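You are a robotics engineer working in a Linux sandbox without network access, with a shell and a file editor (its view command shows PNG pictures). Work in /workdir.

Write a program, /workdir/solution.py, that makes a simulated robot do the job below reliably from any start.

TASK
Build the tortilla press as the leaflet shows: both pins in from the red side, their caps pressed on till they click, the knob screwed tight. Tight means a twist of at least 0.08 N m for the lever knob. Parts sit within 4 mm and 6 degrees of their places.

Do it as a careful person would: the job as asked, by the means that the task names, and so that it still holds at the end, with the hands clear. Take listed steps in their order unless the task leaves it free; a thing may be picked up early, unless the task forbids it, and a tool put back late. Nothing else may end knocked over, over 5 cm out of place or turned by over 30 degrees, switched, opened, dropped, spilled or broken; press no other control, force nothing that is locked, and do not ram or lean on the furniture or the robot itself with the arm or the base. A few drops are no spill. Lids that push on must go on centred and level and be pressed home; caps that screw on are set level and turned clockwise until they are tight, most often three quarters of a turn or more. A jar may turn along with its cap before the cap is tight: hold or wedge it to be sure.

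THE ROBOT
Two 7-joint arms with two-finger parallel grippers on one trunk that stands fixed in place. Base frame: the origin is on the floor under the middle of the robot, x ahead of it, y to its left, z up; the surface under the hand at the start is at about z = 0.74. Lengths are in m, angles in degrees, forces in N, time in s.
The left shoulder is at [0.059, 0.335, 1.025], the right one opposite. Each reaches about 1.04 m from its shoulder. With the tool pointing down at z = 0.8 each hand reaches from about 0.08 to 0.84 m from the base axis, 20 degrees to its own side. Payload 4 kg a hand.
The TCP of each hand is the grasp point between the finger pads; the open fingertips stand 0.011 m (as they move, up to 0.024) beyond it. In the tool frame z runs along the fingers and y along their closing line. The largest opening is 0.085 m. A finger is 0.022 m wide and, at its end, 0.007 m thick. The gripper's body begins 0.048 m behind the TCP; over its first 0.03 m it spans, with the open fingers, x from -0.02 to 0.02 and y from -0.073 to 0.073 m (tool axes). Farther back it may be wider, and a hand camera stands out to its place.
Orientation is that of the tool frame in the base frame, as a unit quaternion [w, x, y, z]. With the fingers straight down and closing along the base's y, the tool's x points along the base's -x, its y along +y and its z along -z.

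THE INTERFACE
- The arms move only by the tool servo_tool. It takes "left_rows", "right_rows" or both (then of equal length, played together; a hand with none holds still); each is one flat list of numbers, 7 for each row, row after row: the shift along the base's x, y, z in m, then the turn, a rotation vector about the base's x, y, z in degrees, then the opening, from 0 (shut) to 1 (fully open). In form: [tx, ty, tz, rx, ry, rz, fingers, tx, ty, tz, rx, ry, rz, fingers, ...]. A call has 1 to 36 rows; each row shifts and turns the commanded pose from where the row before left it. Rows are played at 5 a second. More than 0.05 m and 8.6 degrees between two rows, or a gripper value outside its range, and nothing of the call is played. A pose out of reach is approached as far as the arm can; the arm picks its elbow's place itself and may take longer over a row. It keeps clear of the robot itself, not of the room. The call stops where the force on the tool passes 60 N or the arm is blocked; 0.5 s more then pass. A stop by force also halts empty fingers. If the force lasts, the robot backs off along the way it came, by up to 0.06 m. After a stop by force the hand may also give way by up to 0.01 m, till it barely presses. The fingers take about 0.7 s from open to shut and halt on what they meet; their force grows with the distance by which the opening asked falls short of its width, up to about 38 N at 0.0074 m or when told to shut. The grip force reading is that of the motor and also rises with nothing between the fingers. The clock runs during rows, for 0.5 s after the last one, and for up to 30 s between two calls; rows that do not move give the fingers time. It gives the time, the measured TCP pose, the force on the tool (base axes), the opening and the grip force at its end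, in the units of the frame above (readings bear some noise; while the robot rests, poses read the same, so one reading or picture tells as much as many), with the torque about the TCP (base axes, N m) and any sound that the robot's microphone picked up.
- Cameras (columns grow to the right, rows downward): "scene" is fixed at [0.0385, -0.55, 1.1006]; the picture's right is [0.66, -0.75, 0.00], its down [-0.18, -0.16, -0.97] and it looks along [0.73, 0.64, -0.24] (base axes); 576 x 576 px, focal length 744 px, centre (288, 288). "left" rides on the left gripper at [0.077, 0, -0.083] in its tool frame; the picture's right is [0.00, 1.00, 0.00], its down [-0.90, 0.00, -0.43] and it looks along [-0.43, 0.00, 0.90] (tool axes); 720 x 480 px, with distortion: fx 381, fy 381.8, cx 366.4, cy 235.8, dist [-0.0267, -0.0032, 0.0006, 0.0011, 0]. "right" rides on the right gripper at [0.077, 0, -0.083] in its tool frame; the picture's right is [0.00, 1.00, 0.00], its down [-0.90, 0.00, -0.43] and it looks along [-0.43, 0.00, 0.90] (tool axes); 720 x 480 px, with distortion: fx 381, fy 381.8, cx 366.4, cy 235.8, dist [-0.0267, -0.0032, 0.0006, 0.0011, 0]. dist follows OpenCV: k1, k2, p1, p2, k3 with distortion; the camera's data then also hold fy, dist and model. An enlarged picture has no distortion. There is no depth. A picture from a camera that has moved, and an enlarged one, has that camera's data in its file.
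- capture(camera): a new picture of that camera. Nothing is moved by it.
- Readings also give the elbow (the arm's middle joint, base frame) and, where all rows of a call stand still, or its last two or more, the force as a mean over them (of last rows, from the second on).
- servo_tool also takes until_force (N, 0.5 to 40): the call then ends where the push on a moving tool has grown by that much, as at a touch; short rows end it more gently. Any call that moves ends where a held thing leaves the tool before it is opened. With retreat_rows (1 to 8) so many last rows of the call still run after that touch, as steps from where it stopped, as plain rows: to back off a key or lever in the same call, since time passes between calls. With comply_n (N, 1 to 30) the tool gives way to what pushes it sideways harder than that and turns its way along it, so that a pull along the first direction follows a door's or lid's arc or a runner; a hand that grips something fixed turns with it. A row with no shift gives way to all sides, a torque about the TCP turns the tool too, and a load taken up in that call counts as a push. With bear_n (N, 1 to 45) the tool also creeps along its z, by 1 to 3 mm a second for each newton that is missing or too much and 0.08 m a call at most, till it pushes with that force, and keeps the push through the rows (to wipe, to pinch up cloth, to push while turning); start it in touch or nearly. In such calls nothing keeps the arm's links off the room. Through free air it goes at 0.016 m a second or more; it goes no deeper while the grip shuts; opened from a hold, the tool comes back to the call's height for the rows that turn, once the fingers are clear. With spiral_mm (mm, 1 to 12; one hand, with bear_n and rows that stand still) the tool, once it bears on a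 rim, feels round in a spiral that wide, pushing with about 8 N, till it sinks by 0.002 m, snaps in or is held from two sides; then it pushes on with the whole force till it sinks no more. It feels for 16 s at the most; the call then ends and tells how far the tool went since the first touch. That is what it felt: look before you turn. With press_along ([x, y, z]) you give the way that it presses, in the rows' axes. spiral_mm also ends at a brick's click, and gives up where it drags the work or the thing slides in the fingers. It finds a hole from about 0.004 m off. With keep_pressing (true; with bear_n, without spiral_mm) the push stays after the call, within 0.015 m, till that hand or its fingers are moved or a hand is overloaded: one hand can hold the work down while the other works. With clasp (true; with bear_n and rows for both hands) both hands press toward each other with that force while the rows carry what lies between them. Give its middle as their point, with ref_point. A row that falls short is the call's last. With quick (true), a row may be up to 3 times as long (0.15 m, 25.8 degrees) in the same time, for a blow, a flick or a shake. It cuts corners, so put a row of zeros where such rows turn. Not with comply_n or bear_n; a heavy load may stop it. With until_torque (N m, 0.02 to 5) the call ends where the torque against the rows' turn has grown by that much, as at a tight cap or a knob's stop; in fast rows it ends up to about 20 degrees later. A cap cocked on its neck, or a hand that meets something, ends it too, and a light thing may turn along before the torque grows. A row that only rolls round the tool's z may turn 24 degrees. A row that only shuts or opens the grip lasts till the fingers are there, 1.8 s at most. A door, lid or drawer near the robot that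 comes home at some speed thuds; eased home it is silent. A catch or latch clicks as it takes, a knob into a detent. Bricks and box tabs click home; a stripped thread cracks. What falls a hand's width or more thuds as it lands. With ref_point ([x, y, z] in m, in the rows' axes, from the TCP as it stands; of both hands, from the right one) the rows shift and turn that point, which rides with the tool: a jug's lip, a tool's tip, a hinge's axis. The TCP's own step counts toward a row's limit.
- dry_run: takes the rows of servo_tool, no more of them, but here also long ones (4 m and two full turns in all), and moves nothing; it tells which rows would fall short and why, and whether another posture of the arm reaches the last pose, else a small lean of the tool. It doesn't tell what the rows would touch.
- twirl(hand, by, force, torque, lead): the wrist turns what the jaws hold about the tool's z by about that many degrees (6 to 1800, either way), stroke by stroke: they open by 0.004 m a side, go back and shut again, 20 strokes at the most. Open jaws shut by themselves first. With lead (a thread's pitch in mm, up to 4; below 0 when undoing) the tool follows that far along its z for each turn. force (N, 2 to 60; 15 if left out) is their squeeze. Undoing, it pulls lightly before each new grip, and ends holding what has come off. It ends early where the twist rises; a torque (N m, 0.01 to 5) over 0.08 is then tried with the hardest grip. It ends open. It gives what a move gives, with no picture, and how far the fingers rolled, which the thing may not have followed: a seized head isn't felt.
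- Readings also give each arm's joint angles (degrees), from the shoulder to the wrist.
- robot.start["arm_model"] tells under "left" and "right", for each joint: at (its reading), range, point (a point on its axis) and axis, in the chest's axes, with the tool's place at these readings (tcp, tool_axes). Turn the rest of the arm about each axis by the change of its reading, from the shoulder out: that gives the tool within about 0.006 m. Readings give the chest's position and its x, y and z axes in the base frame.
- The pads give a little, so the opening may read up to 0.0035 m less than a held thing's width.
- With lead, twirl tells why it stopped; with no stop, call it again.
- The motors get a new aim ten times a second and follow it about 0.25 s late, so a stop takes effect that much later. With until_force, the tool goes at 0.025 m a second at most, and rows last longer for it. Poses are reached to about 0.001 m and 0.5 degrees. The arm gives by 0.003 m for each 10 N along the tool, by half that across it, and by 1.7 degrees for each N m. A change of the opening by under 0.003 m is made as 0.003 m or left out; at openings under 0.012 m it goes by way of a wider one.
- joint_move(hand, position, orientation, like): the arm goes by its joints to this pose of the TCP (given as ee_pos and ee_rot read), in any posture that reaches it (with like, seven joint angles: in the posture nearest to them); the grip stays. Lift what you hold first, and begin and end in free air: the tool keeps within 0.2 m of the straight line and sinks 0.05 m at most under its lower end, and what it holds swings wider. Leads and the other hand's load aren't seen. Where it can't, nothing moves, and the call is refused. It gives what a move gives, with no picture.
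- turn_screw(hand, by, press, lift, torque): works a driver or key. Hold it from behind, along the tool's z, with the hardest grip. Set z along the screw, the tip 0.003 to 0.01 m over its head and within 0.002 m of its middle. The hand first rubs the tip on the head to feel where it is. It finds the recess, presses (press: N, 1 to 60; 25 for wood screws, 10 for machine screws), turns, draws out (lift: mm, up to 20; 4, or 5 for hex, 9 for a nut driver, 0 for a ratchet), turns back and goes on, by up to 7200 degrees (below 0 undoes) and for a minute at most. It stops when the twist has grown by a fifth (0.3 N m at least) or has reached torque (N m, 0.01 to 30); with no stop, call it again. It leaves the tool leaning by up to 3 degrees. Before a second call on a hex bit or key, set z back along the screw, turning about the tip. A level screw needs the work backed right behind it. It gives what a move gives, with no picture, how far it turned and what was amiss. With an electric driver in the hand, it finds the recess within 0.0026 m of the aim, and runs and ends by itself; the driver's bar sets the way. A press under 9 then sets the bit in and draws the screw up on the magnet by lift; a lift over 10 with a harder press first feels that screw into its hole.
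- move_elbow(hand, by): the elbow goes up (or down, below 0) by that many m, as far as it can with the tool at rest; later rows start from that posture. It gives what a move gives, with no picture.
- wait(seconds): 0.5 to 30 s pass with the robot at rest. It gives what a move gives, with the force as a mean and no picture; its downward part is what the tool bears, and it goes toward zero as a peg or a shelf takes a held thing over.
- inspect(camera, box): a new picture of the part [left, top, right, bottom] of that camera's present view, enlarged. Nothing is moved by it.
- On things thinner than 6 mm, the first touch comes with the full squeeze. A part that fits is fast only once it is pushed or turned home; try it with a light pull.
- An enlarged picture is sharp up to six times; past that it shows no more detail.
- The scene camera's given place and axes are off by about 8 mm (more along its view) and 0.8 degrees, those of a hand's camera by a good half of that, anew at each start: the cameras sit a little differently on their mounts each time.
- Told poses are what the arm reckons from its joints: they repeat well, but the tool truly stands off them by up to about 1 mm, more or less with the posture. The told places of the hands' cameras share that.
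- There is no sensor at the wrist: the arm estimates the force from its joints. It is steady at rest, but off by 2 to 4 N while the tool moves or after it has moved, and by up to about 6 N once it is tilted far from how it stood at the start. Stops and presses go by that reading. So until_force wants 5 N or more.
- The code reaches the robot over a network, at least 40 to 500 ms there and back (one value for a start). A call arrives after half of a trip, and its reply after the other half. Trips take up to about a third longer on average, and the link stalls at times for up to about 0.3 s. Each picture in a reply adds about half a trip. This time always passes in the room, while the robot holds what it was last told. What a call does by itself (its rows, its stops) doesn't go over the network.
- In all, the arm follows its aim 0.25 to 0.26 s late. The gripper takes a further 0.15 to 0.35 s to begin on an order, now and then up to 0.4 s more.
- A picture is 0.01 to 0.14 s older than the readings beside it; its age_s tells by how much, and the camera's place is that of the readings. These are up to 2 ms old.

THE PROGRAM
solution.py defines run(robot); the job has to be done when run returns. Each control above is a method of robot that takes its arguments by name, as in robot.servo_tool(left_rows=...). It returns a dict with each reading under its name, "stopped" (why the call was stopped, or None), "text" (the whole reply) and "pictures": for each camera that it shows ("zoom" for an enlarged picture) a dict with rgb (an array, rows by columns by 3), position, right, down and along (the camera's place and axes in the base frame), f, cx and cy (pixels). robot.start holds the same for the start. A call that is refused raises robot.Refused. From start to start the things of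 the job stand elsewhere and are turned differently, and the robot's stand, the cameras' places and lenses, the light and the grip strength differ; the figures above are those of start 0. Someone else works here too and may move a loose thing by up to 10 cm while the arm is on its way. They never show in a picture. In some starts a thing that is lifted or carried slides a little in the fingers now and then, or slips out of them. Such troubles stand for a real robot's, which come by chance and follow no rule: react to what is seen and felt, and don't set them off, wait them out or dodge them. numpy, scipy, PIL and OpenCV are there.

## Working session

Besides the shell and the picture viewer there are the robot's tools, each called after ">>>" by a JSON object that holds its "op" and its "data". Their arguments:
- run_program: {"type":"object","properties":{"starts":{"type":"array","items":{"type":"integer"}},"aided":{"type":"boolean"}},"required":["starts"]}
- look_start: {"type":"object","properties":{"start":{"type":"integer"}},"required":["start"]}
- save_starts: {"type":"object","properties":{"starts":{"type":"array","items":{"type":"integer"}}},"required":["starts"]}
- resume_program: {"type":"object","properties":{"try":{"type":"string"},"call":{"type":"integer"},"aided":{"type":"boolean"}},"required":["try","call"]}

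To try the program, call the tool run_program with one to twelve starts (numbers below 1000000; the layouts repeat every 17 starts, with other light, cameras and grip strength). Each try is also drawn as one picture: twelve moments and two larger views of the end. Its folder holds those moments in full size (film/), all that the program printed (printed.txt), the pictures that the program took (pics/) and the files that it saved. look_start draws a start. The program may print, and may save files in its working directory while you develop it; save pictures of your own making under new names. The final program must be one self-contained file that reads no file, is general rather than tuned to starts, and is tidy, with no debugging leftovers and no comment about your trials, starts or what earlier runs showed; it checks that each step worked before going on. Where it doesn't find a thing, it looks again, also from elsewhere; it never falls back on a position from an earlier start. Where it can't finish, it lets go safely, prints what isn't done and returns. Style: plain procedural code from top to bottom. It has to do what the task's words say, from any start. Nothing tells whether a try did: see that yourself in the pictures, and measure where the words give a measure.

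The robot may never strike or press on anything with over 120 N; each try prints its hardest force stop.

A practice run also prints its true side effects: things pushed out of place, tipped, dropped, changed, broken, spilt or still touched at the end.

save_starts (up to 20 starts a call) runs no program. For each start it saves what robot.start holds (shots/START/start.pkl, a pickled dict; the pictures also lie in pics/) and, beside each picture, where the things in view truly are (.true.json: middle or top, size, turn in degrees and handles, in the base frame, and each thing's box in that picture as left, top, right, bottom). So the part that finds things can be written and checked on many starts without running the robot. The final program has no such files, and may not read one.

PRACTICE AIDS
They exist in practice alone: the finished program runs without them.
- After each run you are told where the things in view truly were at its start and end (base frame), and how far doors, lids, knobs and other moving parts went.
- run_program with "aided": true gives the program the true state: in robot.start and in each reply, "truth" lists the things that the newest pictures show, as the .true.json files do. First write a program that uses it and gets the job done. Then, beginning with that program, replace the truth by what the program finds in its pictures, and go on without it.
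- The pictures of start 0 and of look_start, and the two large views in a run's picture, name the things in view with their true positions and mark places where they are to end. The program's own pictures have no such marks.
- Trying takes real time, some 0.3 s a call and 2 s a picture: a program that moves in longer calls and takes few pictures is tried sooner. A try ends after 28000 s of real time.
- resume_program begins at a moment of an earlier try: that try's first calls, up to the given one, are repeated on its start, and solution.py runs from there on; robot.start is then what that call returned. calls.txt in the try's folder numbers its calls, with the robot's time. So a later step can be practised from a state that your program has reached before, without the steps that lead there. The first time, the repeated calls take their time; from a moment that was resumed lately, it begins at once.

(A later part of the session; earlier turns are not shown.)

```bash
cd /workdir && cat src/1_model.py src/2_vision.py
```

```text
"""Build the tortilla press as its leaflet shows.

Lengths are in mm and angles in degrees; a pose is a 4 x 4 matrix.  The hand cameras find every
part by matching its edges and paint.  While one hand sets a part the other watches, so that the
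part's seat in the fingers is measured against the press before it goes in.
"""
from functools import lru_cache, reduce

import cv2
import numpy as np
from scipy.spatial import ConvexHull
from scipy.spatial.transform import Rotation


class Trouble(Exception):
    """A step did not go as planned."""


class Dropped(Trouble):
    """A held part has left the fingers."""


# ---------------------------------------------------------------- poses

def shift(x=0.0, y=0.0, z=0.0):
    pose = np.eye(4)
    pose[:3, 3] = x, y, z
    return pose


def turn(x=0.0, y=0.0, z=0.0):
    pose = np.eye(4)
    pose[:3, :3] = Rotation.from_rotvec([x, y, z], degrees=True).as_matrix()
    return pose


def turn_of(pose):
    return Rotation.from_matrix(pose[:3, :3]).as_rotvec(degrees=True)


def placed(pose, position):
    pose = pose.copy()
    pose[:3, 3] = position
    return pose


def apply(pose, points):
    return np.asarray(points, float) @ pose[:3, :3].T + pose[:3, 3]


def difference(start, goal):
    return np.r_[goal[:3, 3] - start[:3, 3], turn_of(goal @ inv(start))]


def stepped(pose, step):
    return placed(turn(*step[3:]) @ pose, pose[:3, 3] + step[:3])


def heading(pose):
    return np.degrees(np.arctan2(pose[1, 0], pose[0, 0]))


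UP = np.array([0.0, 0.0, 1.0])
inv = np.linalg.inv
norm = np.linalg.norm


# ---------------------------------------------------------------- shapes of the kit and the hand

def line(a, b):
    """Samples along an edge: rows of point and direction."""
    a, b = np.array(a, float), np.array(b, float)
    count = int(np.clip(norm(b - a) / 3, 4, 24))
    along = (np.arange(count)[:, None] + 0.7) / (count + 0.4)
    return np.c_[a + along * (b - a), np.tile((b - a) / norm(b - a), (count, 1))]


def oblong(x, y, z, half_x, half_y):
    corners = [(x + i * half_x, y + j * half_y, z) for i, j in ((-1, -1), (1, -1), (1, 1), (-1, 1))]
    return np.vstack([line(corners[i - 1], corners[i]) for i in range(4)])


def ring(centre, radius, axis=2, count=20):
    angle = np.linspace(0, 2 * np.pi, count, endpoint=False)[:, None]
    u, v = np.eye(3)[(axis + 1) % 3], np.eye(3)[(axis + 2) % 3]
    return np.c_[centre + radius * (np.cos(angle) * u + np.sin(angle) * v), np.cos(angle) * v - np.sin(angle) * u]


def block(xs, ys, zs):
    """The corners of a box."""
    return np.array([(x, y, z) for x in xs for y in ys for z in zs], float)


def block_edges(corners):
    """The edges of a box, drawn in a little for their rounding."""
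    corners = corners - 0.15 * np.sign(corners - corners.mean(0))
    return np.vstack([line(corners[i], corners[i | bit]) for i in range(8) for bit in (1, 2, 4) if not i & bit])


def lathe(profile):
    """The corners of a convex turned piece; the profile lists heights with their radii."""
    return np.vstack([ring((0, 0, z), radius, count=16)[:, :3] for z, radius in profile])


def shape(solids, edges, paint=(), profiles=()):
    """Convex solids for hiding and touching, edges and turned outlines for matching, spots of paint."""
    solids = list(solids) + [lathe(profile) for profile in profiles]
    return {
        'corners': solids,
        'planes': [np.unique(ConvexHull(corners).equations.round(5), axis=0) for corners in solids],
        'edges': np.vstack(edges) if edges else np.zeros((0, 6)),
        'profiles': profiles,
        'spots': np.vstack([points[:, :3] for _, points in paint]) if paint else np.zeros((0, 3)),
        'colours': np.array([colour for colour, points in paint for _ in points], int),
    }


RED, TEAL, YELLOW, DARK = range(4)
BORE = 4.45


def bore(x, y, z):
    """The two mouths of a hole that runs along x through a part 2 x thick: edges and dark spots."""
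    return ([ring((side, y, z), BORE, 0) for side in (-x, x)],
            [(DARK, ring((side, y, z), 1.5, 0, 4)) for side in (-x, x)])


def base_shape():
    """The origin is the middle of the top face; the red side faces -x."""
    body = block((-80, 80), (-125, 125), (-26, 0))
    mortises = [(x, y, half) for x in (-21, 21) for y, half in ((98, 9.25), (-98, 12.25))]
    edges = [line((x, -123, 0), (x, 123, 0)) for x in (-79, -71, 79.85)]
    edges += [line((-70, y, 0), (80, y, 0)) for y in (-124.85, 124.85)]
    edges += [oblong(x, y, 0, 6.15, half) for x, y, half in mortises]
    paint = [(RED, line((-75, -120, 0), (-75, 120, 0)))]
    paint += [(DARK, ring((x, y, 0), 3, count=4)) for x, y, _ in mortises]
    return shape([body], edges, paint)


def post_shape(height, hole, tenon):
    """The origin is the middle of the shoulder, with the tenon below it."""
    body = block((-9, 9), (-16, 16), (0, height))
    peg = np.vstack([block((-6, 6), (-tenon, tenon), (-13.7, 0)), block((-4.5, 4.5), (1.5 - tenon, tenon - 1.5), (-16,))])
    rims, spots = bore(9, 0, hole)
    flanks = [line((x, y, -13.7), (x, y, 0)) for x in (-5.9, 5.9) for y in (0.1 - tenon, tenon - 0.1)]
    tip = [oblong(0, 0, -13.7, 5.9, tenon - 0.1), oblong(0, 0, -15.9, 4.5, tenon - 1.5)]
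    return shape([body, peg], [block_edges(body)] + flanks + tip + rims, spots)


def plate_shape():
    """The origin is the middle of the slab's underside; the rib's hole is towards +y."""
    slab = block((-70, 70), (-75, 75), (0, 20))
    rib = block((-11, 11), (-65.5, 107.7), (20, 48))
    rims, spots = bore(11, 92.8, 34)
    flowers = [(RED if y == 0 else TEAL, ring((x, y, 20), 12 if y == 0 else 8, count=8))
               for x in (-41.3, 41.3) for y in (-41.7, 0, 41.7)]
    return shape([slab, rib], [block_edges(slab), block_edges(rib)] + rims, spots + flowers)


def lever_shape():
    """The origin is the middle of the underside; the hole is towards -y and the stud towards +y."""
    bar = block((-11, 11), (-130.4, 130.4), (0, 24))
    rims, spots = bore(11, -114.8, 12)
    stud = lathe([(24, 3), (36, 3)]) + (0, STUD, 0)
    return shape([bar, stud], [block_edges(bar), ring((0, STUD, 35.3), 2.7, count=10)] + rims, spots)


def pin_shape():
    """The origin is under the head; z runs to the tip."""
    paint = [(RED, ring((0, 0, z), 10, count=12)) for z in (-10, -4)] + [(RED, ring((0, 0, -14), 5, count=6))]
    edges = [ring((0, 0, -13.6), 9.5), ring((0, 0, -0.3), 9.7), ring((0, 0, 75), 1.7, count=8)]
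    return shape([], edges, paint, [[(-14, 8.6), (-12.6, 10), (-1, 10), (0, 9)], [(0, 3.7), (70, 3.7), (75, 1.8)]])


def cap_shape():
    """The origin is the middle of the mouth; z runs to the closed end."""
    paint = [(TEAL, ring((0, 0, z), radius, count=10)) for z, radius in ((0, 7.5), (4, 10), (13, 10), (18, 4))]
    edges = [ring((0, 0, 0), 9.3), ring((0, 0, 0), 4.6, count=12), ring((0, 0, 16), 9.95), ring((0, 0, 18), 8)]
    return shape([], edges, paint, [[(0, 9.3), (0.8, 10), (16, 10), (18, 8)]])


def knob_shape():
    """The origin is the middle of the foot."""
    head = [(10, 8.9), (15.6, 14.2), (20.7, 15.8), (27.7, 15.8), (33, 12.2), (35.8, 5.3), (36, 0.5)]
    paint = [(YELLOW, ring((0, 0, z), radius, count=10)) for z, radius in ((4, 10.2), (24, 15.8), (31, 13.6), (35, 7))]
    return shape([], [ring((0, 0, 0), 10.2)], paint, [[(0, 10.2), (5.8, 10.2), (10, 8.9)], head])


def holder_shape():
    """The origin is the middle of the underside."""
    tray = block((-122, 122), (-80, 80), (0, 4))
    stand = block((27.5, 117.5), (-55, 75), (4, 18))
    cradles = [block((x, x + 5), (y - 8, y + 8), (4, 23)) for x in (-97, -49) for y in (59, 4)]
    cradles += [block((x - 2, x + 20), (-72, -50), (4, 12)) for x in (-104.8, -39.5)]
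    return shape([tray, stand] + cradles, [oblong(0, 0, 4, 122, 80), block_edges(stand)])


def board_shape():
    """The board under the kit, with the leaflet behind it; the origin lies under the base's middle."""
    board = block((-162, 100), (-360, 360), (-40, 0))
    table = block((-400, 400), (-700, 700), (-60, -8))
    leaflet = np.vstack([block((125, 260), (-260, 260), (-8,)), block((200, 260), (-260, 260), (260,))])
    return shape([board, table, leaflet], [])


def fingertip(width):
    """How far the fingertips stand beyond the TCP at this opening."""
    return min(24.0, np.sqrt(57.15 ** 2 - (width / 2 - 5.1) ** 2) - 32)


@lru_cache(maxsize=None)
def hand_shape(width):
    """The hand in its tool frame; the camera is the last solid."""
    tip, inner = fingertip(width), width / 2
    solids = []
    for side in (-1, 1):
        mirror = np.array([1, side, 1])
        solids.append(block((-11, 11), (inner, inner + 7.5), (tip - 38, tip)) * mirror)
        solids.append(np.vstack([block((-11, 11), (inner + 5, inner + 12), (tip - 18,)),
                                 block((-14, 14), (inner + 3, inner + 21), (tip - 40,)),
                                 block((-14, 14), (inner + 4, inner + 32), (tip - 62,))]) * mirror)
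        solids.append(np.vstack([block((-19, 19), (inner + 2, inner + 30), (tip - 50,)),
                                 block((-19, 19), (5, max(66, inner + 31)), (-88,))]) * mirror)
    solids.append(np.vstack([block((-22, 22), (-30, 30), (-55,)), lathe([(-85, 42), (-140, 44)])]))
    solids.append(lathe([(-140, 48), (-330, 48)]))
    solids.append(block((-72, -30), (-18, 18), (-130, -80)))
    solids.append(block((40, 100), (-20, 20), (-125, -76)))
    return shape(solids, [])


BOARD = 748     # the height of the board's top
STUD = 114.5    # from the lever's middle to its stud
SHAPES = {
    'board': board_shape(), 'base': base_shape(), 'holder': holder_shape(), 'plate': plate_shape(), 'lever': lever_shape(),
    'knob': knob_shape(), 'short post': post_shape(47, 34, 9), 'tall post': post_shape(76, 60, 12),
    'pin': pin_shape(), 'cap': cap_shape(),
}
ALONG_X = turn(y=90)

# The seats of the holder, and the places of the parts on the base (the knob's is on the lever).
SEATS = {
    'short post 1': shift(45, 50, 22), 'short post 2': shift(100, 50, 22),
    'tall post 1': shift(45, -30, 22), 'tall post 2': shift(100, -30, 22),
    'pin 1': shift(-100, 59, 22) @ ALONG_X, 'pin 2': shift(-100, 4, 22) @ ALONG_X,
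    'cap 1': shift(-104.8, -61, 20) @ ALONG_X, 'cap 2': shift(-39.5, -61, 20) @ ALONG_X,
}
PLACES = {
    'short post 1': shift(21, 98, 0), 'short post 2': shift(-21, 98, 0),
    'tall post 1': shift(21, -98, 0), 'tall post 2': shift(-21, -98, 0),
    'plate': shift(0, 5.2, 0), 'lever': shift(0, 16.8, 48), 'knob': shift(0, STUD, 24),
    'pin 1': shift(-30, 98, 34) @ ALONG_X, 'pin 2': shift(-30, -98, 60) @ ALONG_X,
    'cap 1': shift(31, 98, 34) @ ALONG_X, 'cap 2': shift(31, -98, 60) @ ALONG_X,
}

# How much a part may shift and turn in its seat or place, in its own axes.
PLAY = {
    'short post': [0.25, 0.25, 0.15, 0.6, 0.6, 0.8], 'tall post': [0.25, 0.25, 0.15, 0.6, 0.6, 0.8],
    'plate': [1, 1.5, 0.15, 0.1, 0.1, 1], 'lever': [1, 1.5, 0.3, 0.2, 0.3, 1], 'knob': [0.3, 0.3, 1, 0.5, 0.5, 1],
    'pin': [0.5, 0.5, 1.5, 0.5, 0.5, 1], 'cap': [0.5, 0.5, 1.5, 0.5, 0.5, 1],
}


def kind(name):
    return name.rstrip(' 12')


def carrier_of(name):
    return 'lever' if name == 'knob' else 'base'


# ---------------------------------------------------------------- what is known of the scene

HANDS = ('left', 'right')
parts = {}       # name -> (what it rides on: None, a hand or another part; its pose on that)
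readings = {}    # the robot's newest readings
openings = {}    # hand -> the opening last asked of it
aims = {}        # hand -> the pose last asked of it
cameras = {}     # hand -> its camera's lens and told place on the tool
mounts = {}      # hand -> how its camera truly sits, against that told place


def tool(hand):
    w, x, y, z = readings[hand + '_ee_rot']
    pose = shift(*np.array(readings[hand + '_ee_pos']) * 1000)
    pose[:3, :3] = Rotation.from_quat([x, y, z, w]).as_matrix()
    return pose


def width(hand):
    return readings[hand + '_grip_width'] * 1000


def where(name):
    if name is None:
        return np.eye(4)
    if name in HANDS:
        return tool(name)
    parent, pose = parts[name]
    return where(parent) @ pose


def put(name, pose, parent=None):
    parts[name] = (parent, inv(where(parent)) @ pose)


def move_to(name, pose):
    put(name, pose, parts[name][0])


def place_of(name):
    return where(carrier_of(name)) @ PLACES[name]


def family(name):
    """A part with all that rides on it."""
    return [name] + [member for child in parts if parts[child][0] == name for member in family(child)]


# ---------------------------------------------------------------- seeing

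def prepare(picture, hand):
    """A picture made ready for matching: undistorted, as gradients and paint, with its camera."""
    rgb = np.asarray(picture['rgb'])
    lens = np.array([[picture['f'], 0, picture['cx'] - 0.5],
                     [0, picture.get('fy', picture['f']), picture['cy'] - 0.5], [0, 0, 1]])
    enlarged = picture.get('dist') is None
    if not enlarged:
        maps = cv2.initUndistortRectifyMap(lens, np.array(picture['dist'], float), None, lens,
                                           rgb.shape[1::-1], cv2.CV_32FC1)
        rgb = cv2.remap(rgb, *maps, cv2.INTER_CUBIC, borderMode=cv2.BORDER_REPLICATE)
    smooth = cv2.GaussianBlur(rgb.astype(np.float32), (0, 0), 1.2 if enlarged else 0.8)
    red, green, blue = cv2.split(np.log(smooth + 0.15 * np.median(smooth) + 3))
    light, warmth, yellowness = (red + green + blue) / 3, red - green, green - blue
    channels = cv2.merge([light, 1.5 * warmth, 0.8 * yellowness])
    surround = cv2.morphologyEx(light, cv2.MORPH_CLOSE, np.ones((61, 61) if enlarged else (35, 35), np.uint8))
    paint = np.dstack([(warmth - 0.5 * yellowness - 0.35) / 0.2, (-0.05 - warmth) / 0.2,
                       (yellowness - abs(warmth) - 0.33) / 0.2, (surround - light - 0.2) / 0.25])
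    told = shift(*np.array(picture['position']) * 1000)
    told[:3, :3] = Rotation.from_matrix(np.array([picture[k] for k in ('right', 'down', 'along')]).T).as_matrix()
    dx, dy = (cv2.Sobel(channels, cv2.CV_32F, i, 1 - i, scale=1 / 8) for i in (1, 0))
    return {'hand': hand, 'told': told, 'lens': lens, 'slopes': (dx, dy), 'paint': np.clip(paint, 0, 1),
            'size': rgb.shape[1::-1], 'grain': 0.008 + 1.2 * float(np.median(norm(dx[::4, ::4], axis=2))),
            'hands': {h: (tool(h), hand_shape(round(width(h)))) for h in HANDS}, 'jitter': np.eye(4), 'maps': {}}


def camera(shot):
    return shot['told'] @ mounts[shot['hand']] @ shot['jitter']


def project(shot, points):
    """Pixels and depths of points."""
    local = apply(inv(camera(shot)), points)
    depth = np.maximum(local[..., 2], 1e-3)
    return local[..., :2] / depth[..., None] * shot['lens'].diagonal()[:2] + shot['lens'][:2, 2], depth


def inside(shot, pixels, margin=4):
    return np.all((pixels > margin) & (pixels < np.array(shot['size']) - 1 - margin), axis=-1)


def solids_of(pose, form, grow):
    """The planes of a shape's solids in the room, pushed outwards by grow."""
    return [planes @ inv(pose) - (0, 0, 0, grow) for planes in form['planes']]


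def screens(shot, poses):
    """All that may hide something in this picture: these parts and both hands."""
    solids = [solid for name, pose in poses.items() for solid in solids_of(pose, SHAPES[kind(name)], -0.35)]
    for hand, (pose, form) in shot['hands'].items():
        own = solids_of(pose, form, 0.8)
        solids += own[:-1] if hand == shot['hand'] else own
    return solids


def hidden(points, eye, solids):
    planes = np.vstack(solids)
    starts = np.cumsum([0] + [len(solid) for solid in solids[:-1]])
    at_point = points @ planes[:, :3].T + planes[:, 3]
    change = planes[:, :3] @ eye + planes[:, 3] - at_point
    crossing = -at_point / np.where(change == 0, 1e-9, change)
    enter = np.maximum.reduceat(np.where(change < 0, crossing, 0), starts, axis=1)
    leave = np.minimum.reduceat(np.where(change >= 0, crossing, 1), starts, axis=1)
    return (np.minimum(leave, 1) > np.maximum(enter, 0)).any(axis=1)


def outline(profile, eye):
    """The outline of a turned piece, seen from a point of its own frame."""
    rows, fronts = [], []
    around = ring((0, 0, 0), 1, count=28)
    distance, bearing = np.hypot(eye[0], eye[1]), np.arctan2(eye[1], eye[0])
    for (z0, r0), (z1, r1) in zip(profile, profile[1:]):
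        level = r0 + (r1 - r0) / (z1 - z0) * (eye[2] - z0)
        fronts.append(around[:, :2] @ eye[:2] > level)
        if abs(level) < distance and z1 - z0 > 4:
            for angle in bearing + np.arccos(level / distance) * np.array([-1, 1]):
                c, s = np.cos(angle), np.sin(angle)
                rows.append(line((r0 * c, r0 * s, z0), (r1 * c, r1 * s, z1)))
    for (z, radius), below, above in zip(profile[1:], fronts, fronts[1:]):
        rows.append(ring((0, 0, z), radius, count=28)[below != above])
    return np.vstack(rows + [np.zeros((0, 6))])


def samples(shot, name, pose, solids):
    """What shows of a part: edge points, their directions, spots of paint and their colours."""
    form, eye = SHAPES[kind(name)], camera(shot)[:3, 3]
    edges = np.vstack([form['edges']] + [outline(profile, apply(inv(pose), eye)) for profile in form['profiles']])
    points, spots = apply(pose, edges[:, :3]), apply(pose, form['spots'])
    shows = ~hidden(np.vstack([points, spots]), eye, solids)
    on_edge, on_spot = shows[:len(points)], shows[len(points):]
    return points[on_edge], edges[on_edge, 3:] @ pose[:3, :3].T, spots[on_spot], form['colours'][on_spot]


def normals(shot, points, directions):
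    along = project(shot, points + 0.1 * directions)[0] - project(shot, points)[0]
    along /= norm(along, axis=1, keepdims=True) + 1e-12
    return np.c_[-along[:, 1], along[:, 0]]


def edges_near(shot, pixels, across, reach):
    """The three strongest edges within reach of each pixel, across its line: offsets and strengths."""
    steps = np.linspace(-1, 1, 41) * reach[:, None]
    along = np.c_[across[:, 1], -across[:, 0]]
    slope = 0
    for aside in (-2, -1, 0, 1, 2):
        at = (pixels[:, None] + steps[..., None] * across[:, None] + aside * along[:, None]).astype(np.float32)
        for i in (0, 1):
            slope = slope + cv2.remap(shot['slopes'][i], at, None, cv2.INTER_LINEAR) * across[:, i, None, None] / 5
    strength = norm(slope, axis=2) / shot['grain']
    before, middle, after = strength[:, :-2], strength[:, 1:-1], strength[:, 2:]
    peaks = np.where((middle > before) & (middle >= after) & (middle > 1), middle, 0)
    peaks[peaks < 0.3 * peaks.max(axis=1, keepdims=True)] = 0
    offsets = steps[:, 1:-1] + (after - before) / (2 * (2 * middle - before - after) + 1e-9) * reach[:, None] / 20
    best = np.argsort(-peaks, axis=1)[:, :3]
    return np.take_along_axis(offsets, best, 1), np.take_along_axis(peaks, best, 1)


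def agreement(shots, names):
    """The share of these parts' edges and paint that the pictures bear out, and how much of them shows."""
    edge_hits, paint_hits = [np.zeros(0)], [np.zeros(0)]
    for shot in shots:
        solids = screens(shot, {name: where(name) for name in parts})
        for name in names:
            points, directions, spots, colours = samples(shot, name, where(name), solids)
            pixels, depth = project(shot, points)
            seen = inside(shot, pixels)
            if seen.any():
                near = 0.7 + 0.45 * shot['lens'][0, 0] / depth[seen]
                offsets, strengths = edges_near(shot, pixels[seen], normals(shot, points, directions)[seen], near + 1.5)
                edge_hits.append(((abs(offsets) < near[:, None]) & (strengths > 0)).any(axis=1))
            pixels = project(shot, spots)[0]
            seen = inside(shot, pixels) & (colours != DARK)
            column, row = pixels[seen].round().astype(int).T
            paint_hits.append(shot['paint'][row, column, colours[seen]])
    edge_hits, paint_hits = np.concatenate(edge_hits), np.concatenate(paint_hits)
    if len(edge_hits) < 12:
        return 0.0
    return float(edge_hits.mean() * (min(1, paint_hits.mean() / 0.5) if len(paint_hits) > 4 else 1))


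def effect(frame, points, pull):
    """How a small shift and turn of a frame moves riding points along pull."""
    force = pull @ frame[:3, :3]
    return np.c_[force, np.radians(np.cross(apply(inv(frame), points), force))]


def twist(values):
    return shift(*values[:3]) @ turn(*values[3:])


def fit(shots, free, reaches=(2.5, 1.5, 1.0, 0.7), calibrate=False):
    """Move the free parts until their edges lie on those in the pictures.

    free maps a part to how far it may be off: three shifts and three turns in its own axes.  The
    first picture's camera stands where it is told; the others may be off by the arms' error.
    """
    spreads = {('part', name): spread for name, spread in free.items()}
    for i, shot in enumerate(shots):
        if calibrate:
            spreads['mount', shot['hand']] = [5, 5, 5, 0.6, 0.6, 0.6]
        if calibrate or shot['hand'] != shots[0]['hand']:
            spreads['shot', i] = np.array([0.6, 0.6, 0.6, 0.1, 0.1, 0.1]) * (1 if calibrate else 2)
    keys = list(spreads)
    stiffness = 1 / np.concatenate([spreads[key] for key in keys]).astype(float) ** 2
    moved = np.concatenate([difference(np.eye(4), shots[which]['jitter']) if what == 'shot' else np.zeros(6)
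                            for what, which in keys])
    names = sorted({member for name in free for member in family(name)})
    for reach in reaches:
        rows, offsets, strengths, scales = [], [], [], []
        for i, shot in enumerate(shots):
            solids, eye = screens(shot, {name: where(name) for name in parts}), camera(shot)
            for name in names:
                points, directions = samples(shot, name, where(name), solids)[:2]
                seen = inside(shot, project(shot, points)[0])
                if not seen.any():
                    continue
                points, across = points[seen], normals(shot, points[seen], directions[seen])
                pixels, depth = project(shot, points)
                per_mm = shot['lens'][0, 0] / depth
                offset, strength = edges_near(shot, pixels, across, reach * per_mm + 1.5)
                slant = -(across * (pixels - shot['lens'][:2, 2])).sum(axis=1) / shot['lens'][0, 0]
                pull = np.c_[across, slant] @ eye[:3, :3].T
                row = np.zeros((len(points), len(moved)))
                for k, (what, which) in enumerate(keys):
                    if what == 'part' and name in family(which):
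                        row[:, 6 * k:6 * k + 6] = effect(where(which), points, pull)
                    elif (what, which) in (('shot', i), ('mount', shot['hand'])):
                        row[:, 6 * k:6 * k + 6] = -effect(eye, points, pull)
                rows.append(row)
                offsets.append(offset / per_mm[:, None])
                strengths.append(strength)
                scales.append(0.15 + 0.4 / per_mm)
        if not rows:
            return
        rows, offsets, strengths, scales = map(np.concatenate, (rows, offsets, strengths, scales))
        step = np.zeros(len(moved))
        for softness in np.linspace(0.7, 0.2, 8) * reach:
            miss = (offsets - (rows @ step)[:, None]) / np.maximum(softness, scales)[:, None]
            weights = np.minimum(strengths / 3, 1) / (1 + miss ** 2) ** 2
            choice = weights.argmax(axis=1)[:, None]
            weight = np.take_along_axis(weights, choice, 1)[:, 0] / (2 * scales) ** 2
            wanted = np.take_along_axis(offsets, choice, 1)[:, 0]
            step = np.linalg.solve(rows.T @ (rows * weight[:, None]) + np.diag(stiffness),
                                   rows.T @ (weight * wanted) - stiffness * moved)
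        moved += step
        for (what, which), values in zip(keys, step.reshape(-1, 6)):
            if what == 'part':
                move_to(which, where(which) @ twist(values))
            elif what == 'shot':
                shots[which]['jitter'] = shots[which]['jitter'] @ twist(values)
            else:
                mounts[which] = mounts[which] @ twist(values)


def edge_maps(shot, blur):
    """For eight directions, how strong an edge lies within blur pixels, against the clutter round it."""
    if blur not in shot['maps']:
        dx, dy = shot['slopes']
        whole = np.sqrt((dx ** 2 + dy ** 2).sum(axis=2))
        maps = []
        for angle in np.arange(8) * np.pi / 8:
            c, s = np.float32([np.cos(angle), np.sin(angle)])
            slope = norm(dx * c + dy * s, axis=2)
            beside = np.maximum(*(np.roll(slope, (round(k * s), round(k * c)), (0, 1)) for k in (-2, 2)))
            edge = np.clip(slope / shot['grain'] - 0.8, 0, 1.5) / 1.5 * (slope > 0.92 * whole) * (slope > 1.1 * beside)
            edge = cv2.GaussianBlur(cv2.dilate(edge, np.ones((blur, blur), np.uint8)), (0, 0), blur / 3)
            maps.append(edge - 0.5 * cv2.blur(edge, (25, 25)))
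        shot['maps'][blur] = np.dstack(maps)
    return shot['maps'][blur]


def open_view(shot):
    """Which pixels the hands leave free."""
    mask = np.zeros(shot['size'][::-1], np.uint8)
    mask[3:-3, 3:-3] = 1
    for pose, form in shot['hands'].values():
        for corners in form['corners']:
            pixels, depth = project(shot, apply(pose, corners))
            if depth.min() > 10:
                cv2.fillConvexPoly(mask, cv2.convexHull(pixels.astype(np.int32)), 0)
    return mask


def sweep(shot, table, mask, points, layers, slides):
    """For each slide of the points, the sum of a table's values under them and how many of them show."""
    matrix = shot['lens'] @ inv(camera(shot))[:3]
    at, by = np.float32(points @ matrix[:, :3].T + matrix[:, 3]), np.float32(slides @ matrix[:, :3].T)
    depth = np.maximum(by[:, 2:] + at[:, 2], 1)
    column, row = (np.clip((by[:, i, None] + at[:, i]) / depth + 0.5, 0, shot['size'][i] - 1).astype(np.int32) for i in (0, 1))
    seen = mask[row, column]
    return (table[row, column, layers] * seen).sum(axis=1), seen.sum(axis=1)


def search(shots, name, poses, reach, step, axes=((1, 0, 0), (0, 1, 0)), keep=6):
    """Slide a part from each of these poses over a plane; the poses that match the pictures best."""
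    ticks = np.arange(-np.ceil(reach / step), np.ceil(reach / step) + 1) * step
    slides = np.stack(np.meshgrid(ticks, ticks), -1).reshape(-1, 2) @ np.array(axes, float)
    relative = {member: inv(where(name)) @ where(member) for member in family(name)}
    near = reach < 20
    others = {other: where(other) for other in parts if other not in relative and near}
    masks = [open_view({**shot, 'hands': {}} if near else shot) for shot in shots]
    found = []
    for pose in poses:
        members = {member: pose @ offset for member, offset in relative.items()}
        sums, counts = np.zeros((2, len(slides))), np.zeros((2, len(slides)))
        for shot, mask in zip(shots, masks):
            solids = screens(shot if near else {**shot, 'hands': {}}, {**others, **members})
            pieces = [samples(shot, member, members[member], solids) for member in members]
            points, directions, spots, colours = (np.concatenate(piece) for piece in zip(*pieces))
            across = normals(shot, points, directions)
            bins = np.round(np.arctan2(across[:, 1], across[:, 0]) / np.pi * 8).astype(int) % 8
            blur = int(np.clip(step * shot['lens'][0, 0] / project(shot, pose[:3, 3])[1] / 2, 1, 5)) * 2 + 1
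            for k, (table, at, layers) in enumerate(((edge_maps(shot, blur), points, bins), (shot['paint'], spots, colours))):
                total, seen = sweep(shot, table, mask, at, layers, slides)
                sums[k] += total
                counts[k] += seen + 0.3 * (len(at) - seen)
        scores = sums[0] / (counts[0] + 10) + 0.5 * sums[1] / (counts[1] + 10)
        found += [(scores[i], shift(*slides[i]) @ pose) for i in np.argsort(-scores)[:12]]
    best = []
    for _, pose in sorted(found, key=lambda entry: -entry[0]):
        if len(best) < keep and all(apart(name, pose, other) > 2.5 * step for other in best):
            best.append(pose)
    return best


def tiled(poses, reach_x, reach_y):
    """Copies of the poses, 120 apart, that a search with a reach of 60 joins up."""
    xs, ys = (np.arange(-round(reach / 120), round(reach / 120) + 1) * 120 for reach in (reach_x, reach_y))
    return [shift(x, y) @ pose for pose in poses for x in xs for y in ys]


def apart(name, pose, other):
    """How far a part's ends lie apart between two poses, leaving out turns that do not show."""
    form = SHAPES[kind(name)]
    corners = np.vstack(form['corners'])
    if form['profiles']:
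        corners = np.array([(0, 0, corners[:, 2].min()), (0, 0, corners[:, 2].max())])
    return norm(apply(pose, corners) - apply(other, corners), axis=1).max()


def with_riders(name, spread):
    """A part's leeway together with the play of all that rides on it."""
    return {name: spread, **{rider: PLAY[kind(rider)] for rider in family(name)[1:]}}


def settle(shots, name, poses, spread):
    """Fit a part from each of these poses and leave it at the best, favouring the first; its agreement."""
    before, results = dict(parts), []
    for pose in poses:
        parts.update(before)
        move_to(name, pose)
        for shot in shots:
            shot['jitter'] = np.eye(4)
        fit(shots, with_riders(name, spread))
        results.append((agreement(shots, family(name)), dict(parts), [shot['jitter'] for shot in shots]))
    score, best, jitters = max(results, key=lambda result: result[0] + 0.03 * (result is results[0]))
    parts.update(best)
    for shot, jitter in zip(shots, jitters):
        shot['jitter'] = jitter
    return score
```

```bash
cd /workdir && cat src/3_motion.py src/4_finding.py
```

```text
# ---------------------------------------------------------------- moving

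def aim(tilt, azimuth=0.0, roll=0.0):
    """The tool with its camera on the upper side, tilted from straight down towards the azimuth."""
    return turn(z=azimuth) @ turn(x=roll) @ turn(y=-tilt) @ turn(x=180)


def raised(pose, by):
    return shift(z=by) @ pose


def other_hand(hand):
    return HANDS[1 - HANDS.index(hand)]


def load(hand):
    """The part that this hand holds, or None."""
    return next((name for name in parts if parts[name][0] == hand), None)


def force(hand):
    return np.array(readings[hand + '_contact_force'], float)


def heed(reply):
    """Take in a reply's readings, and notice a part that has left the fingers."""
    readings.update({key: value for key, value in reply.items() if key != 'pictures'})
    for hand in HANDS:
        name = load(hand)
        if name and openings[hand] == 0 and width(hand) < 6:
            put(name, where(name))
            raise Dropped(f'the {name} slipped out of the {hand} hand')
    return reply


def asked(hand):
    """The pose that the arm is following: the one last asked, as far as the readings bear it out."""
    lag = difference(aims.get(hand, tool(hand)), tool(hand))
    return tool(hand) if norm(lag) > 2 else stepped(tool(hand), -0.75 * lag)


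def play(robot, steps, rest=0, **options):
    """Play each hand's steps (shift and turn), then so many rows at rest; the last call's reply."""
    count = max(len(rows) for rows in steps.values()) + rest
    for first in range(0, count, 36):
        for hand, rows in steps.items():
            rows = (list(rows) + [np.zeros(6)] * count)[first:min(first + 36, count)]
            aims[hand] = reduce(stepped, rows, asked(hand))
            options[hand + '_rows'] = [float(value) for row in rows
                                       for value in (*row[:3] / 1000, *row[3:], openings[hand] / 85)]
        reply = heed(robot.servo_tool(**options))
        if reply['stopped']:
            aims.clear()
            break
    return reply


def steps_along(hand, route, stride=40.0):
    """Steps from where the hand is through these poses, with a halt at each corner."""
    steps = []
    for start, goal in zip([asked(hand)] + route, route):
        leg = difference(start, goal)
        count = int(np.ceil(max(norm(leg[:3]) / stride, norm(leg[3:]) / 8)))
        if count:
            steps += [leg / count] * count + [np.zeros(6)]
    return steps[:-1] or [np.zeros(6)]


def go(robot, hand, goal, stride=40.0, rest=0, **options):
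    return play(robot, {hand: steps_along(hand, [goal], stride)}, rest, **options)


def miss(hand, goal):
    """How far the hand is from a pose, with a degree counting as a millimetre."""
    return norm(difference(tool(hand), goal))


def open_to(robot, hand, opening):
    openings[hand] = min(opening, 85)
    play(robot, {hand: [np.zeros(6)]})


def in_reach(hand, pose, limit=715):
    return norm(apply(pose, (0, 0, -310)) - SHOULDERS[hand]) < limit


def bodies(members):
    """Shapes at poses, as one table of planes and one of corners, with where each solid starts in them."""
    planes = [solid for pose, form in members for solid in solids_of(pose, form, 0)]
    corners = [apply(pose, solid) for pose, form in members for solid in form['corners']]
    return [(np.vstack(group), np.cumsum([0] + [len(solid) for solid in group[:-1]])) for group in (planes, corners)]


def gap(one, other):
    """The least distance between two sets of bodies, or a little less; below zero where they overlap."""
    tables = []
    for ((planes, plane_starts), _), (_, (corners, corner_starts)) in ((one, other), (other, one)):
        heights = np.minimum.reduceat(planes[:, :3] @ corners.T + planes[:, 3:], corner_starts, axis=1)
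        tables.append(np.maximum.reduceat(heights, plane_starts, axis=0))
    return np.maximum(tables[0], tables[1].T).min()


def hand_bodies(hand, pose, opening=None):
    """The hand at a pose, with what it holds."""
    name = load(hand)
    held = [(pose @ parts[name][1], SHAPES[kind(name)])] if name else []
    return bodies([(pose, hand_shape(round(width(hand) if opening is None else opening)))] + held)


def standing(without=()):
    """The bodies of all that stands on the table."""
    return bodies([(where(name), SHAPES[kind(name)]) for name in parts
                   if parts[name][0] not in HANDS and name not in without])


def between(start, goal):
    leg = difference(start, goal)
    shares = np.linspace(0, 1, int(max(norm(leg[:3]) / 12, norm(leg[3:]) / 4)) + 2)
    return [stepped(start, leg * share) for share in shares]


def swing(robot, hand, pose):
    """Go to a pose in free air by the joints, ending with the elbow up and the wrist unwound."""
    x, y, z, w = Rotation.from_matrix(pose[:3, :3]).as_quat().tolist()
    try:
        return heed(robot.joint_move(hand=hand, position=(pose[:3, 3] / 1000).tolist(), orientation=[w, x, y, z], like=EASY))
    except robot.Refused:
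        return go(robot, hand, pose)


def travel(robot, hand, goal, unwind=False):
    """Go to a pose over whatever stands between; the other hand makes way where it must."""
    start, other, things = tool(hand), other_hand(hand), standing()
    unwind = unwind or (not load(hand) and norm(difference(start, goal)[3:]) > 12)
    for height in np.arange(max(start[2, 3], goal[2, 3]), 1200, 10):
        route = [raised(start, height - start[2, 3]), raised(goal, height - goal[2, 3]), goal]
        if all(gap(hand_bodies(hand, pose), things) > (60 if unwind else 14) for pose in between(*route[:2])):
            break
    neighbour = hand_bodies(other, tool(other))
    crowded = any(gap(hand_bodies(hand, pose), neighbour) < 15 for pose in between(*route[:2]) + [goal])
    if crowded and not load(other) and goal is not PARKED[hand]:
        park(robot, other)
    if unwind:
        check(go(robot, hand, route[0], stride=45))
        check(swing(robot, hand, route[1]))
        route = [goal]
    check(play(robot, {hand: steps_along(hand, route, 30 if load(hand) else 45)}, rest=1))


def check(reply):
    if reply['stopped']:
        raise Trouble(f'a hand was stopped on its way ({reply["stopped"]})')


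def park(robot, hand):
    if miss(hand, PARKED[hand]) > 20:
        travel(robot, hand, PARKED[hand])


def arrive(robot, hand, goal):
    """Travel to a pose that has to be reached, if need be in another posture and with more room."""
    travel(robot, hand, goal)
    if miss(hand, goal) > 5:
        if not load(other_hand(hand)):
            park(robot, other_hand(hand))
        travel(robot, hand, goal, unwind=True)
    if miss(hand, goal) > 5:
        raise Trouble(f'the {hand} hand cannot reach its place')


EASY = [0, 45, 0, 85, 0, 10, 0]     # joint angles with the elbow up and the wrist in the middle of its range
SIDES = {'left': 1, 'right': -1}
SHOULDERS = {hand: np.array([60, 335 * side, 1025]) for hand, side in SIDES.items()}
PARKED = {hand: shift(420, 500 * side, 1000) @ aim(30) for hand, side in SIDES.items()}


# ---------------------------------------------------------------- looking

def outlook(hand, pose):
    """The camera of a hand whose tool stands at this pose, in the form of a picture's."""
    return {**cameras[hand], 'told': pose @ cameras[hand]['told']}


def look(robot, hand, points=None):
    """A new picture by this hand's camera, enlarged round the points where that gains something."""
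    if points is not None:
        view = outlook(hand, tool(hand))
        size = np.array(view['size'])
        pixels = np.clip(project(view, points)[0], 0, size)
        share = max(0.2, ((np.ptp(pixels, axis=0) + 16) / size).max())
        if share < 0.8:
            corner = np.clip((pixels.min(axis=0) + pixels.max(axis=0) - size * share) / 2, 0, size * (1 - share))
            box = [int(value) for value in (*corner, *(corner + size * share))]
            return prepare(heed(robot.inspect(camera=hand, box=box))['pictures']['zoom'], hand)
    return prepare(heed(robot.capture(camera=hand))['pictures'][hand], hand)


def facing(hand, point, tilt, azimuth, distance):
    """The tool pose from which the camera has a point just above the middle of its picture."""
    pose = aim(tilt, azimuth)
    return placed(pose, point - apply(pose, apply(cameras[hand]['told'], (0, -0.12 * distance, distance))))


def viewpoints(hand, point, azimuths, keep_clear=()):
    """Free tool poses on the hand's own side from which its camera sees a point, the best first."""
    other, things = other_hand(hand), standing()
    neighbours = [hand_bodies(other, pose, max(width(other), 50)) for pose in (tool(other), *keep_clear)]
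    for azimuth in azimuths:
        for distance, tilt in ((250, 74), (290, 74), (330, 74), (290, 60), (350, 60)):
            pose = facing(hand, point, tilt, -SIDES[hand] * azimuth, distance)
            body = hand_bodies(hand, pose, 85)
            if in_reach(hand, pose) and gap(body, things) > 15 and all(gap(body, near) > 25 for near in neighbours):
                yield pose
                break


# ---------------------------------------------------------------- finding and measuring

SURE = 0.62                             # the agreement from which a part counts as seen
FLAT = [5, 5, 0.4, 0.1, 0.1, 3]         # how far a part that stands on the board may be off


def leeway(name, normal, off_plane, tilt):
    """How far a part may be off that slides and turns freely only in the plane with this normal."""
    share = (normal @ where(name)[:3, :3]) ** 2
    return np.r_[3 + (off_plane - 3) * share, tilt + (4 - tilt) * share]


def held_leeway(name):
    return leeway(name, tool(parts[name][0])[:3, 1], 0.6, 0.6)


def corners_of(name, pose=None, margin=0):
    """The corners of a box round a part."""
    points = apply(where(name) if pose is None else pose, np.vstack(SHAPES[kind(name)]['corners']))
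    return block(*zip(points.min(axis=0) - margin, points.max(axis=0) + margin))


def middle_of(name):
    return corners_of(name).mean(axis=0)


def levelled(name):
    """The pose of the base or the holder, set square on the board."""
    return shift(*where(name)[:2, 3], BOARD + (26 if name == 'base' else 0)) @ turn(z=heading(where(name)))


def turned(pose, angles):
    """A pose turned about the upright through its origin by each of these angles."""
    return [placed(turn(z=angle) @ pose, pose[:3, 3]) for angle in angles]


def wake(robot):
    """Note the cameras, and turn both hands so that their cameras are on the far side."""
    heed(robot.start)
    for hand in HANDS:
        openings[hand], mounts[hand] = 85, np.eye(4)
        shot = prepare(robot.start['pictures'][hand], hand)
        cameras[hand] = {key: shot[key] for key in ('hand', 'lens', 'size', 'jitter')}
        cameras[hand]['told'] = inv(tool(hand)) @ shot['told']
    play(robot, {hand: steps_along(hand, [shift(480, 300 * side, 1030) @ aim(0, -80 * side)])
                 for hand, side in SIDES.items()})


def overviews(robot):
    """Pairs of pictures of the whole table top, each pair from another place."""
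    for x, y, tilt in ((680, 190, 25), (640, 250, 45), (740, 160, 25)):
        play(robot, {hand: steps_along(hand, [facing(hand, (x, 30 + y * side, BOARD), tilt, 0, 340)])
                     for hand, side in SIDES.items()}, rest=1)
        yield [look(robot, hand) for hand in HANDS]


def calibrate(robot, shots):
    """Measure how the cameras sit on the hands, from pictures of the base from several sides."""
    base, shots = levelled('base'), list(shots)
    for hand in HANDS:
        park(robot, other_hand(hand))
        for tilt, azimuth in ((70, 0), (74, 70), (45, 90)):
            travel(robot, hand, facing(hand, base[:3, 3], tilt, -SIDES[hand] * azimuth, 300))
            shots.append(look(robot, hand))
    poses = [shift(z=z) @ pose for pose in turned(base, (-2, -1, 0, 1, 2)) for z in (-9, -4.5, 0, 4.5, 9)]
    spread, good = [6, 6, 6, 0.7, 0.7, 1.5], []
    for shot in shots:
        settle([shot], 'base', search([shot], 'base', poses, 30, 3), spread)
        if settle([shot], 'base', [where('base')], spread) > 0.72:
            shot['jitter'] = inv(camera(shot)) @ base @ inv(where('base')) @ camera(shot)
            good.append(shot)
    put('base', base)
    if any(sum(shot['hand'] == hand for shot in good) < 3 for hand in HANDS):
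        raise Trouble('the base is not seen well enough to check the cameras')
    fit(good, {'base': [8, 8, 0.2, 0.05, 0.05, 2]}, calibrate=True)
    if any(norm(shot['jitter'][:3, 3]) > 1.6 for shot in good):
        raise Trouble('the pictures of the base do not agree')


def survey(robot):
    """Find the base, check the cameras on it, and find the rest of the kit round it."""
    wake(robot)
    put('base', shift(700, 0, BOARD + 26))
    poses = tiled(turned(where('base'), range(-21, 22, 3)), 120, 240)
    for shots in overviews(robot):
        candidates = search(shots, 'base', poses, 60, 5)
        if any(settle([shot], 'base', candidates, [5, 5, 5, 0.3, 0.3, 3]) > SURE for shot in shots):
            break
    else:
        raise Trouble('the base is not found')
    put('board', levelled('base') @ shift(z=-26))
    calibrate(robot, shots)
    put('board', levelled('base') @ shift(z=-26))
    fresh = overviews(robot)
    for name in ('holder', 'plate', 'lever', 'knob'):
        put(name, where('board'))
        parts.update({seated: ('holder', seat) for seated, seat in SEATS.items() if name == 'holder'})
        poses = tiled(turned(where('board'), (0,) if name == 'knob' else (-6, -3, 0, 3, 6)), 120, 360)
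        while settle(shots, name, search(shots, name, poses, 60, 4, keep=8), FLAT) < SURE:
            shots = next(fresh, None)
            if shots is None:
                raise Trouble(f'the {name} is not found')


def still_there(shots, name, off_plane=0.4, tilt=0.3):
    """Measure a resting part afresh near where it was; whether it is there."""
    before, root = dict(parts), next((root for root in ('base', 'holder') if name in family(root)), None)
    if root:
        settle(shots, root, [levelled(root)], FLAT)
    candidates = [where(name)] + search(shots, name, turned(where(name), (-4, 0, 4)), 10, 1.5, keep=2)
    if settle(shots, name, candidates, leeway(name, UP, off_plane, tilt)) > SURE:
        return True
    parts.update(before)
    return False


def find_again(robot, hand, name):
    """Look for a part that is no longer where it was, from above and then from other sides."""
    name = 'holder' if parts[name][0] == 'holder' else name
    last = where(name)
    poses = tiled(turned(last, (0,) if name == 'knob' else range(-45, 46, 3)), 120, 120)
    for tilt, azimuth in ((30, 0), (55, 40), (60, 0)):
        travel(robot, hand, facing(hand, middle_of(name), tilt, -SIDES[hand] * azimuth, 330))
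        shots = [look(robot, hand)]
        if settle(shots, name, search(shots, name, poses, 60, 4, keep=10), FLAT) > SURE:
            return
        move_to(name, last)
    raise Trouble(f'the {name} is not found again')


def seated(name):
    return apart(name, where(name), place_of(name)) < 2.5


def measure_base(shots):
    """Measure where the base stands now; whether it is seen."""
    last = levelled('base')
    parts.update({name: ('base', PLACES[name]) for name in family('base') if 'post' in name and seated(name)})
    if settle(shots, 'base', [last], FLAT) > SURE:
        return True
    if settle(shots, 'base', search(shots, 'base', turned(last, range(-12, 13, 2)), 40, 3), FLAT) > SURE:
        return True
    move_to('base', last)
    return False


def measure_held(shots, name):
    """Measure how a part sits in the fingers, where it can only slide and turn between the pads."""
    hand, seat = parts[name]
    pose = tool(hand)
    pads = pose @ shift(z=12)
    poses = [pads @ turn(y=angle) @ inv(pads) @ where(name) for angle in range(-24, 25, 4)]
    candidates = [where(name)] + search(shots, name, poses, 12, 1.5, axes=pose[:3, [0, 2]].T, keep=3)
    if settle(shots, name, candidates, held_leeway(name)) > SURE:
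        return True
    parts[name] = (hand, seat)
    return False
```

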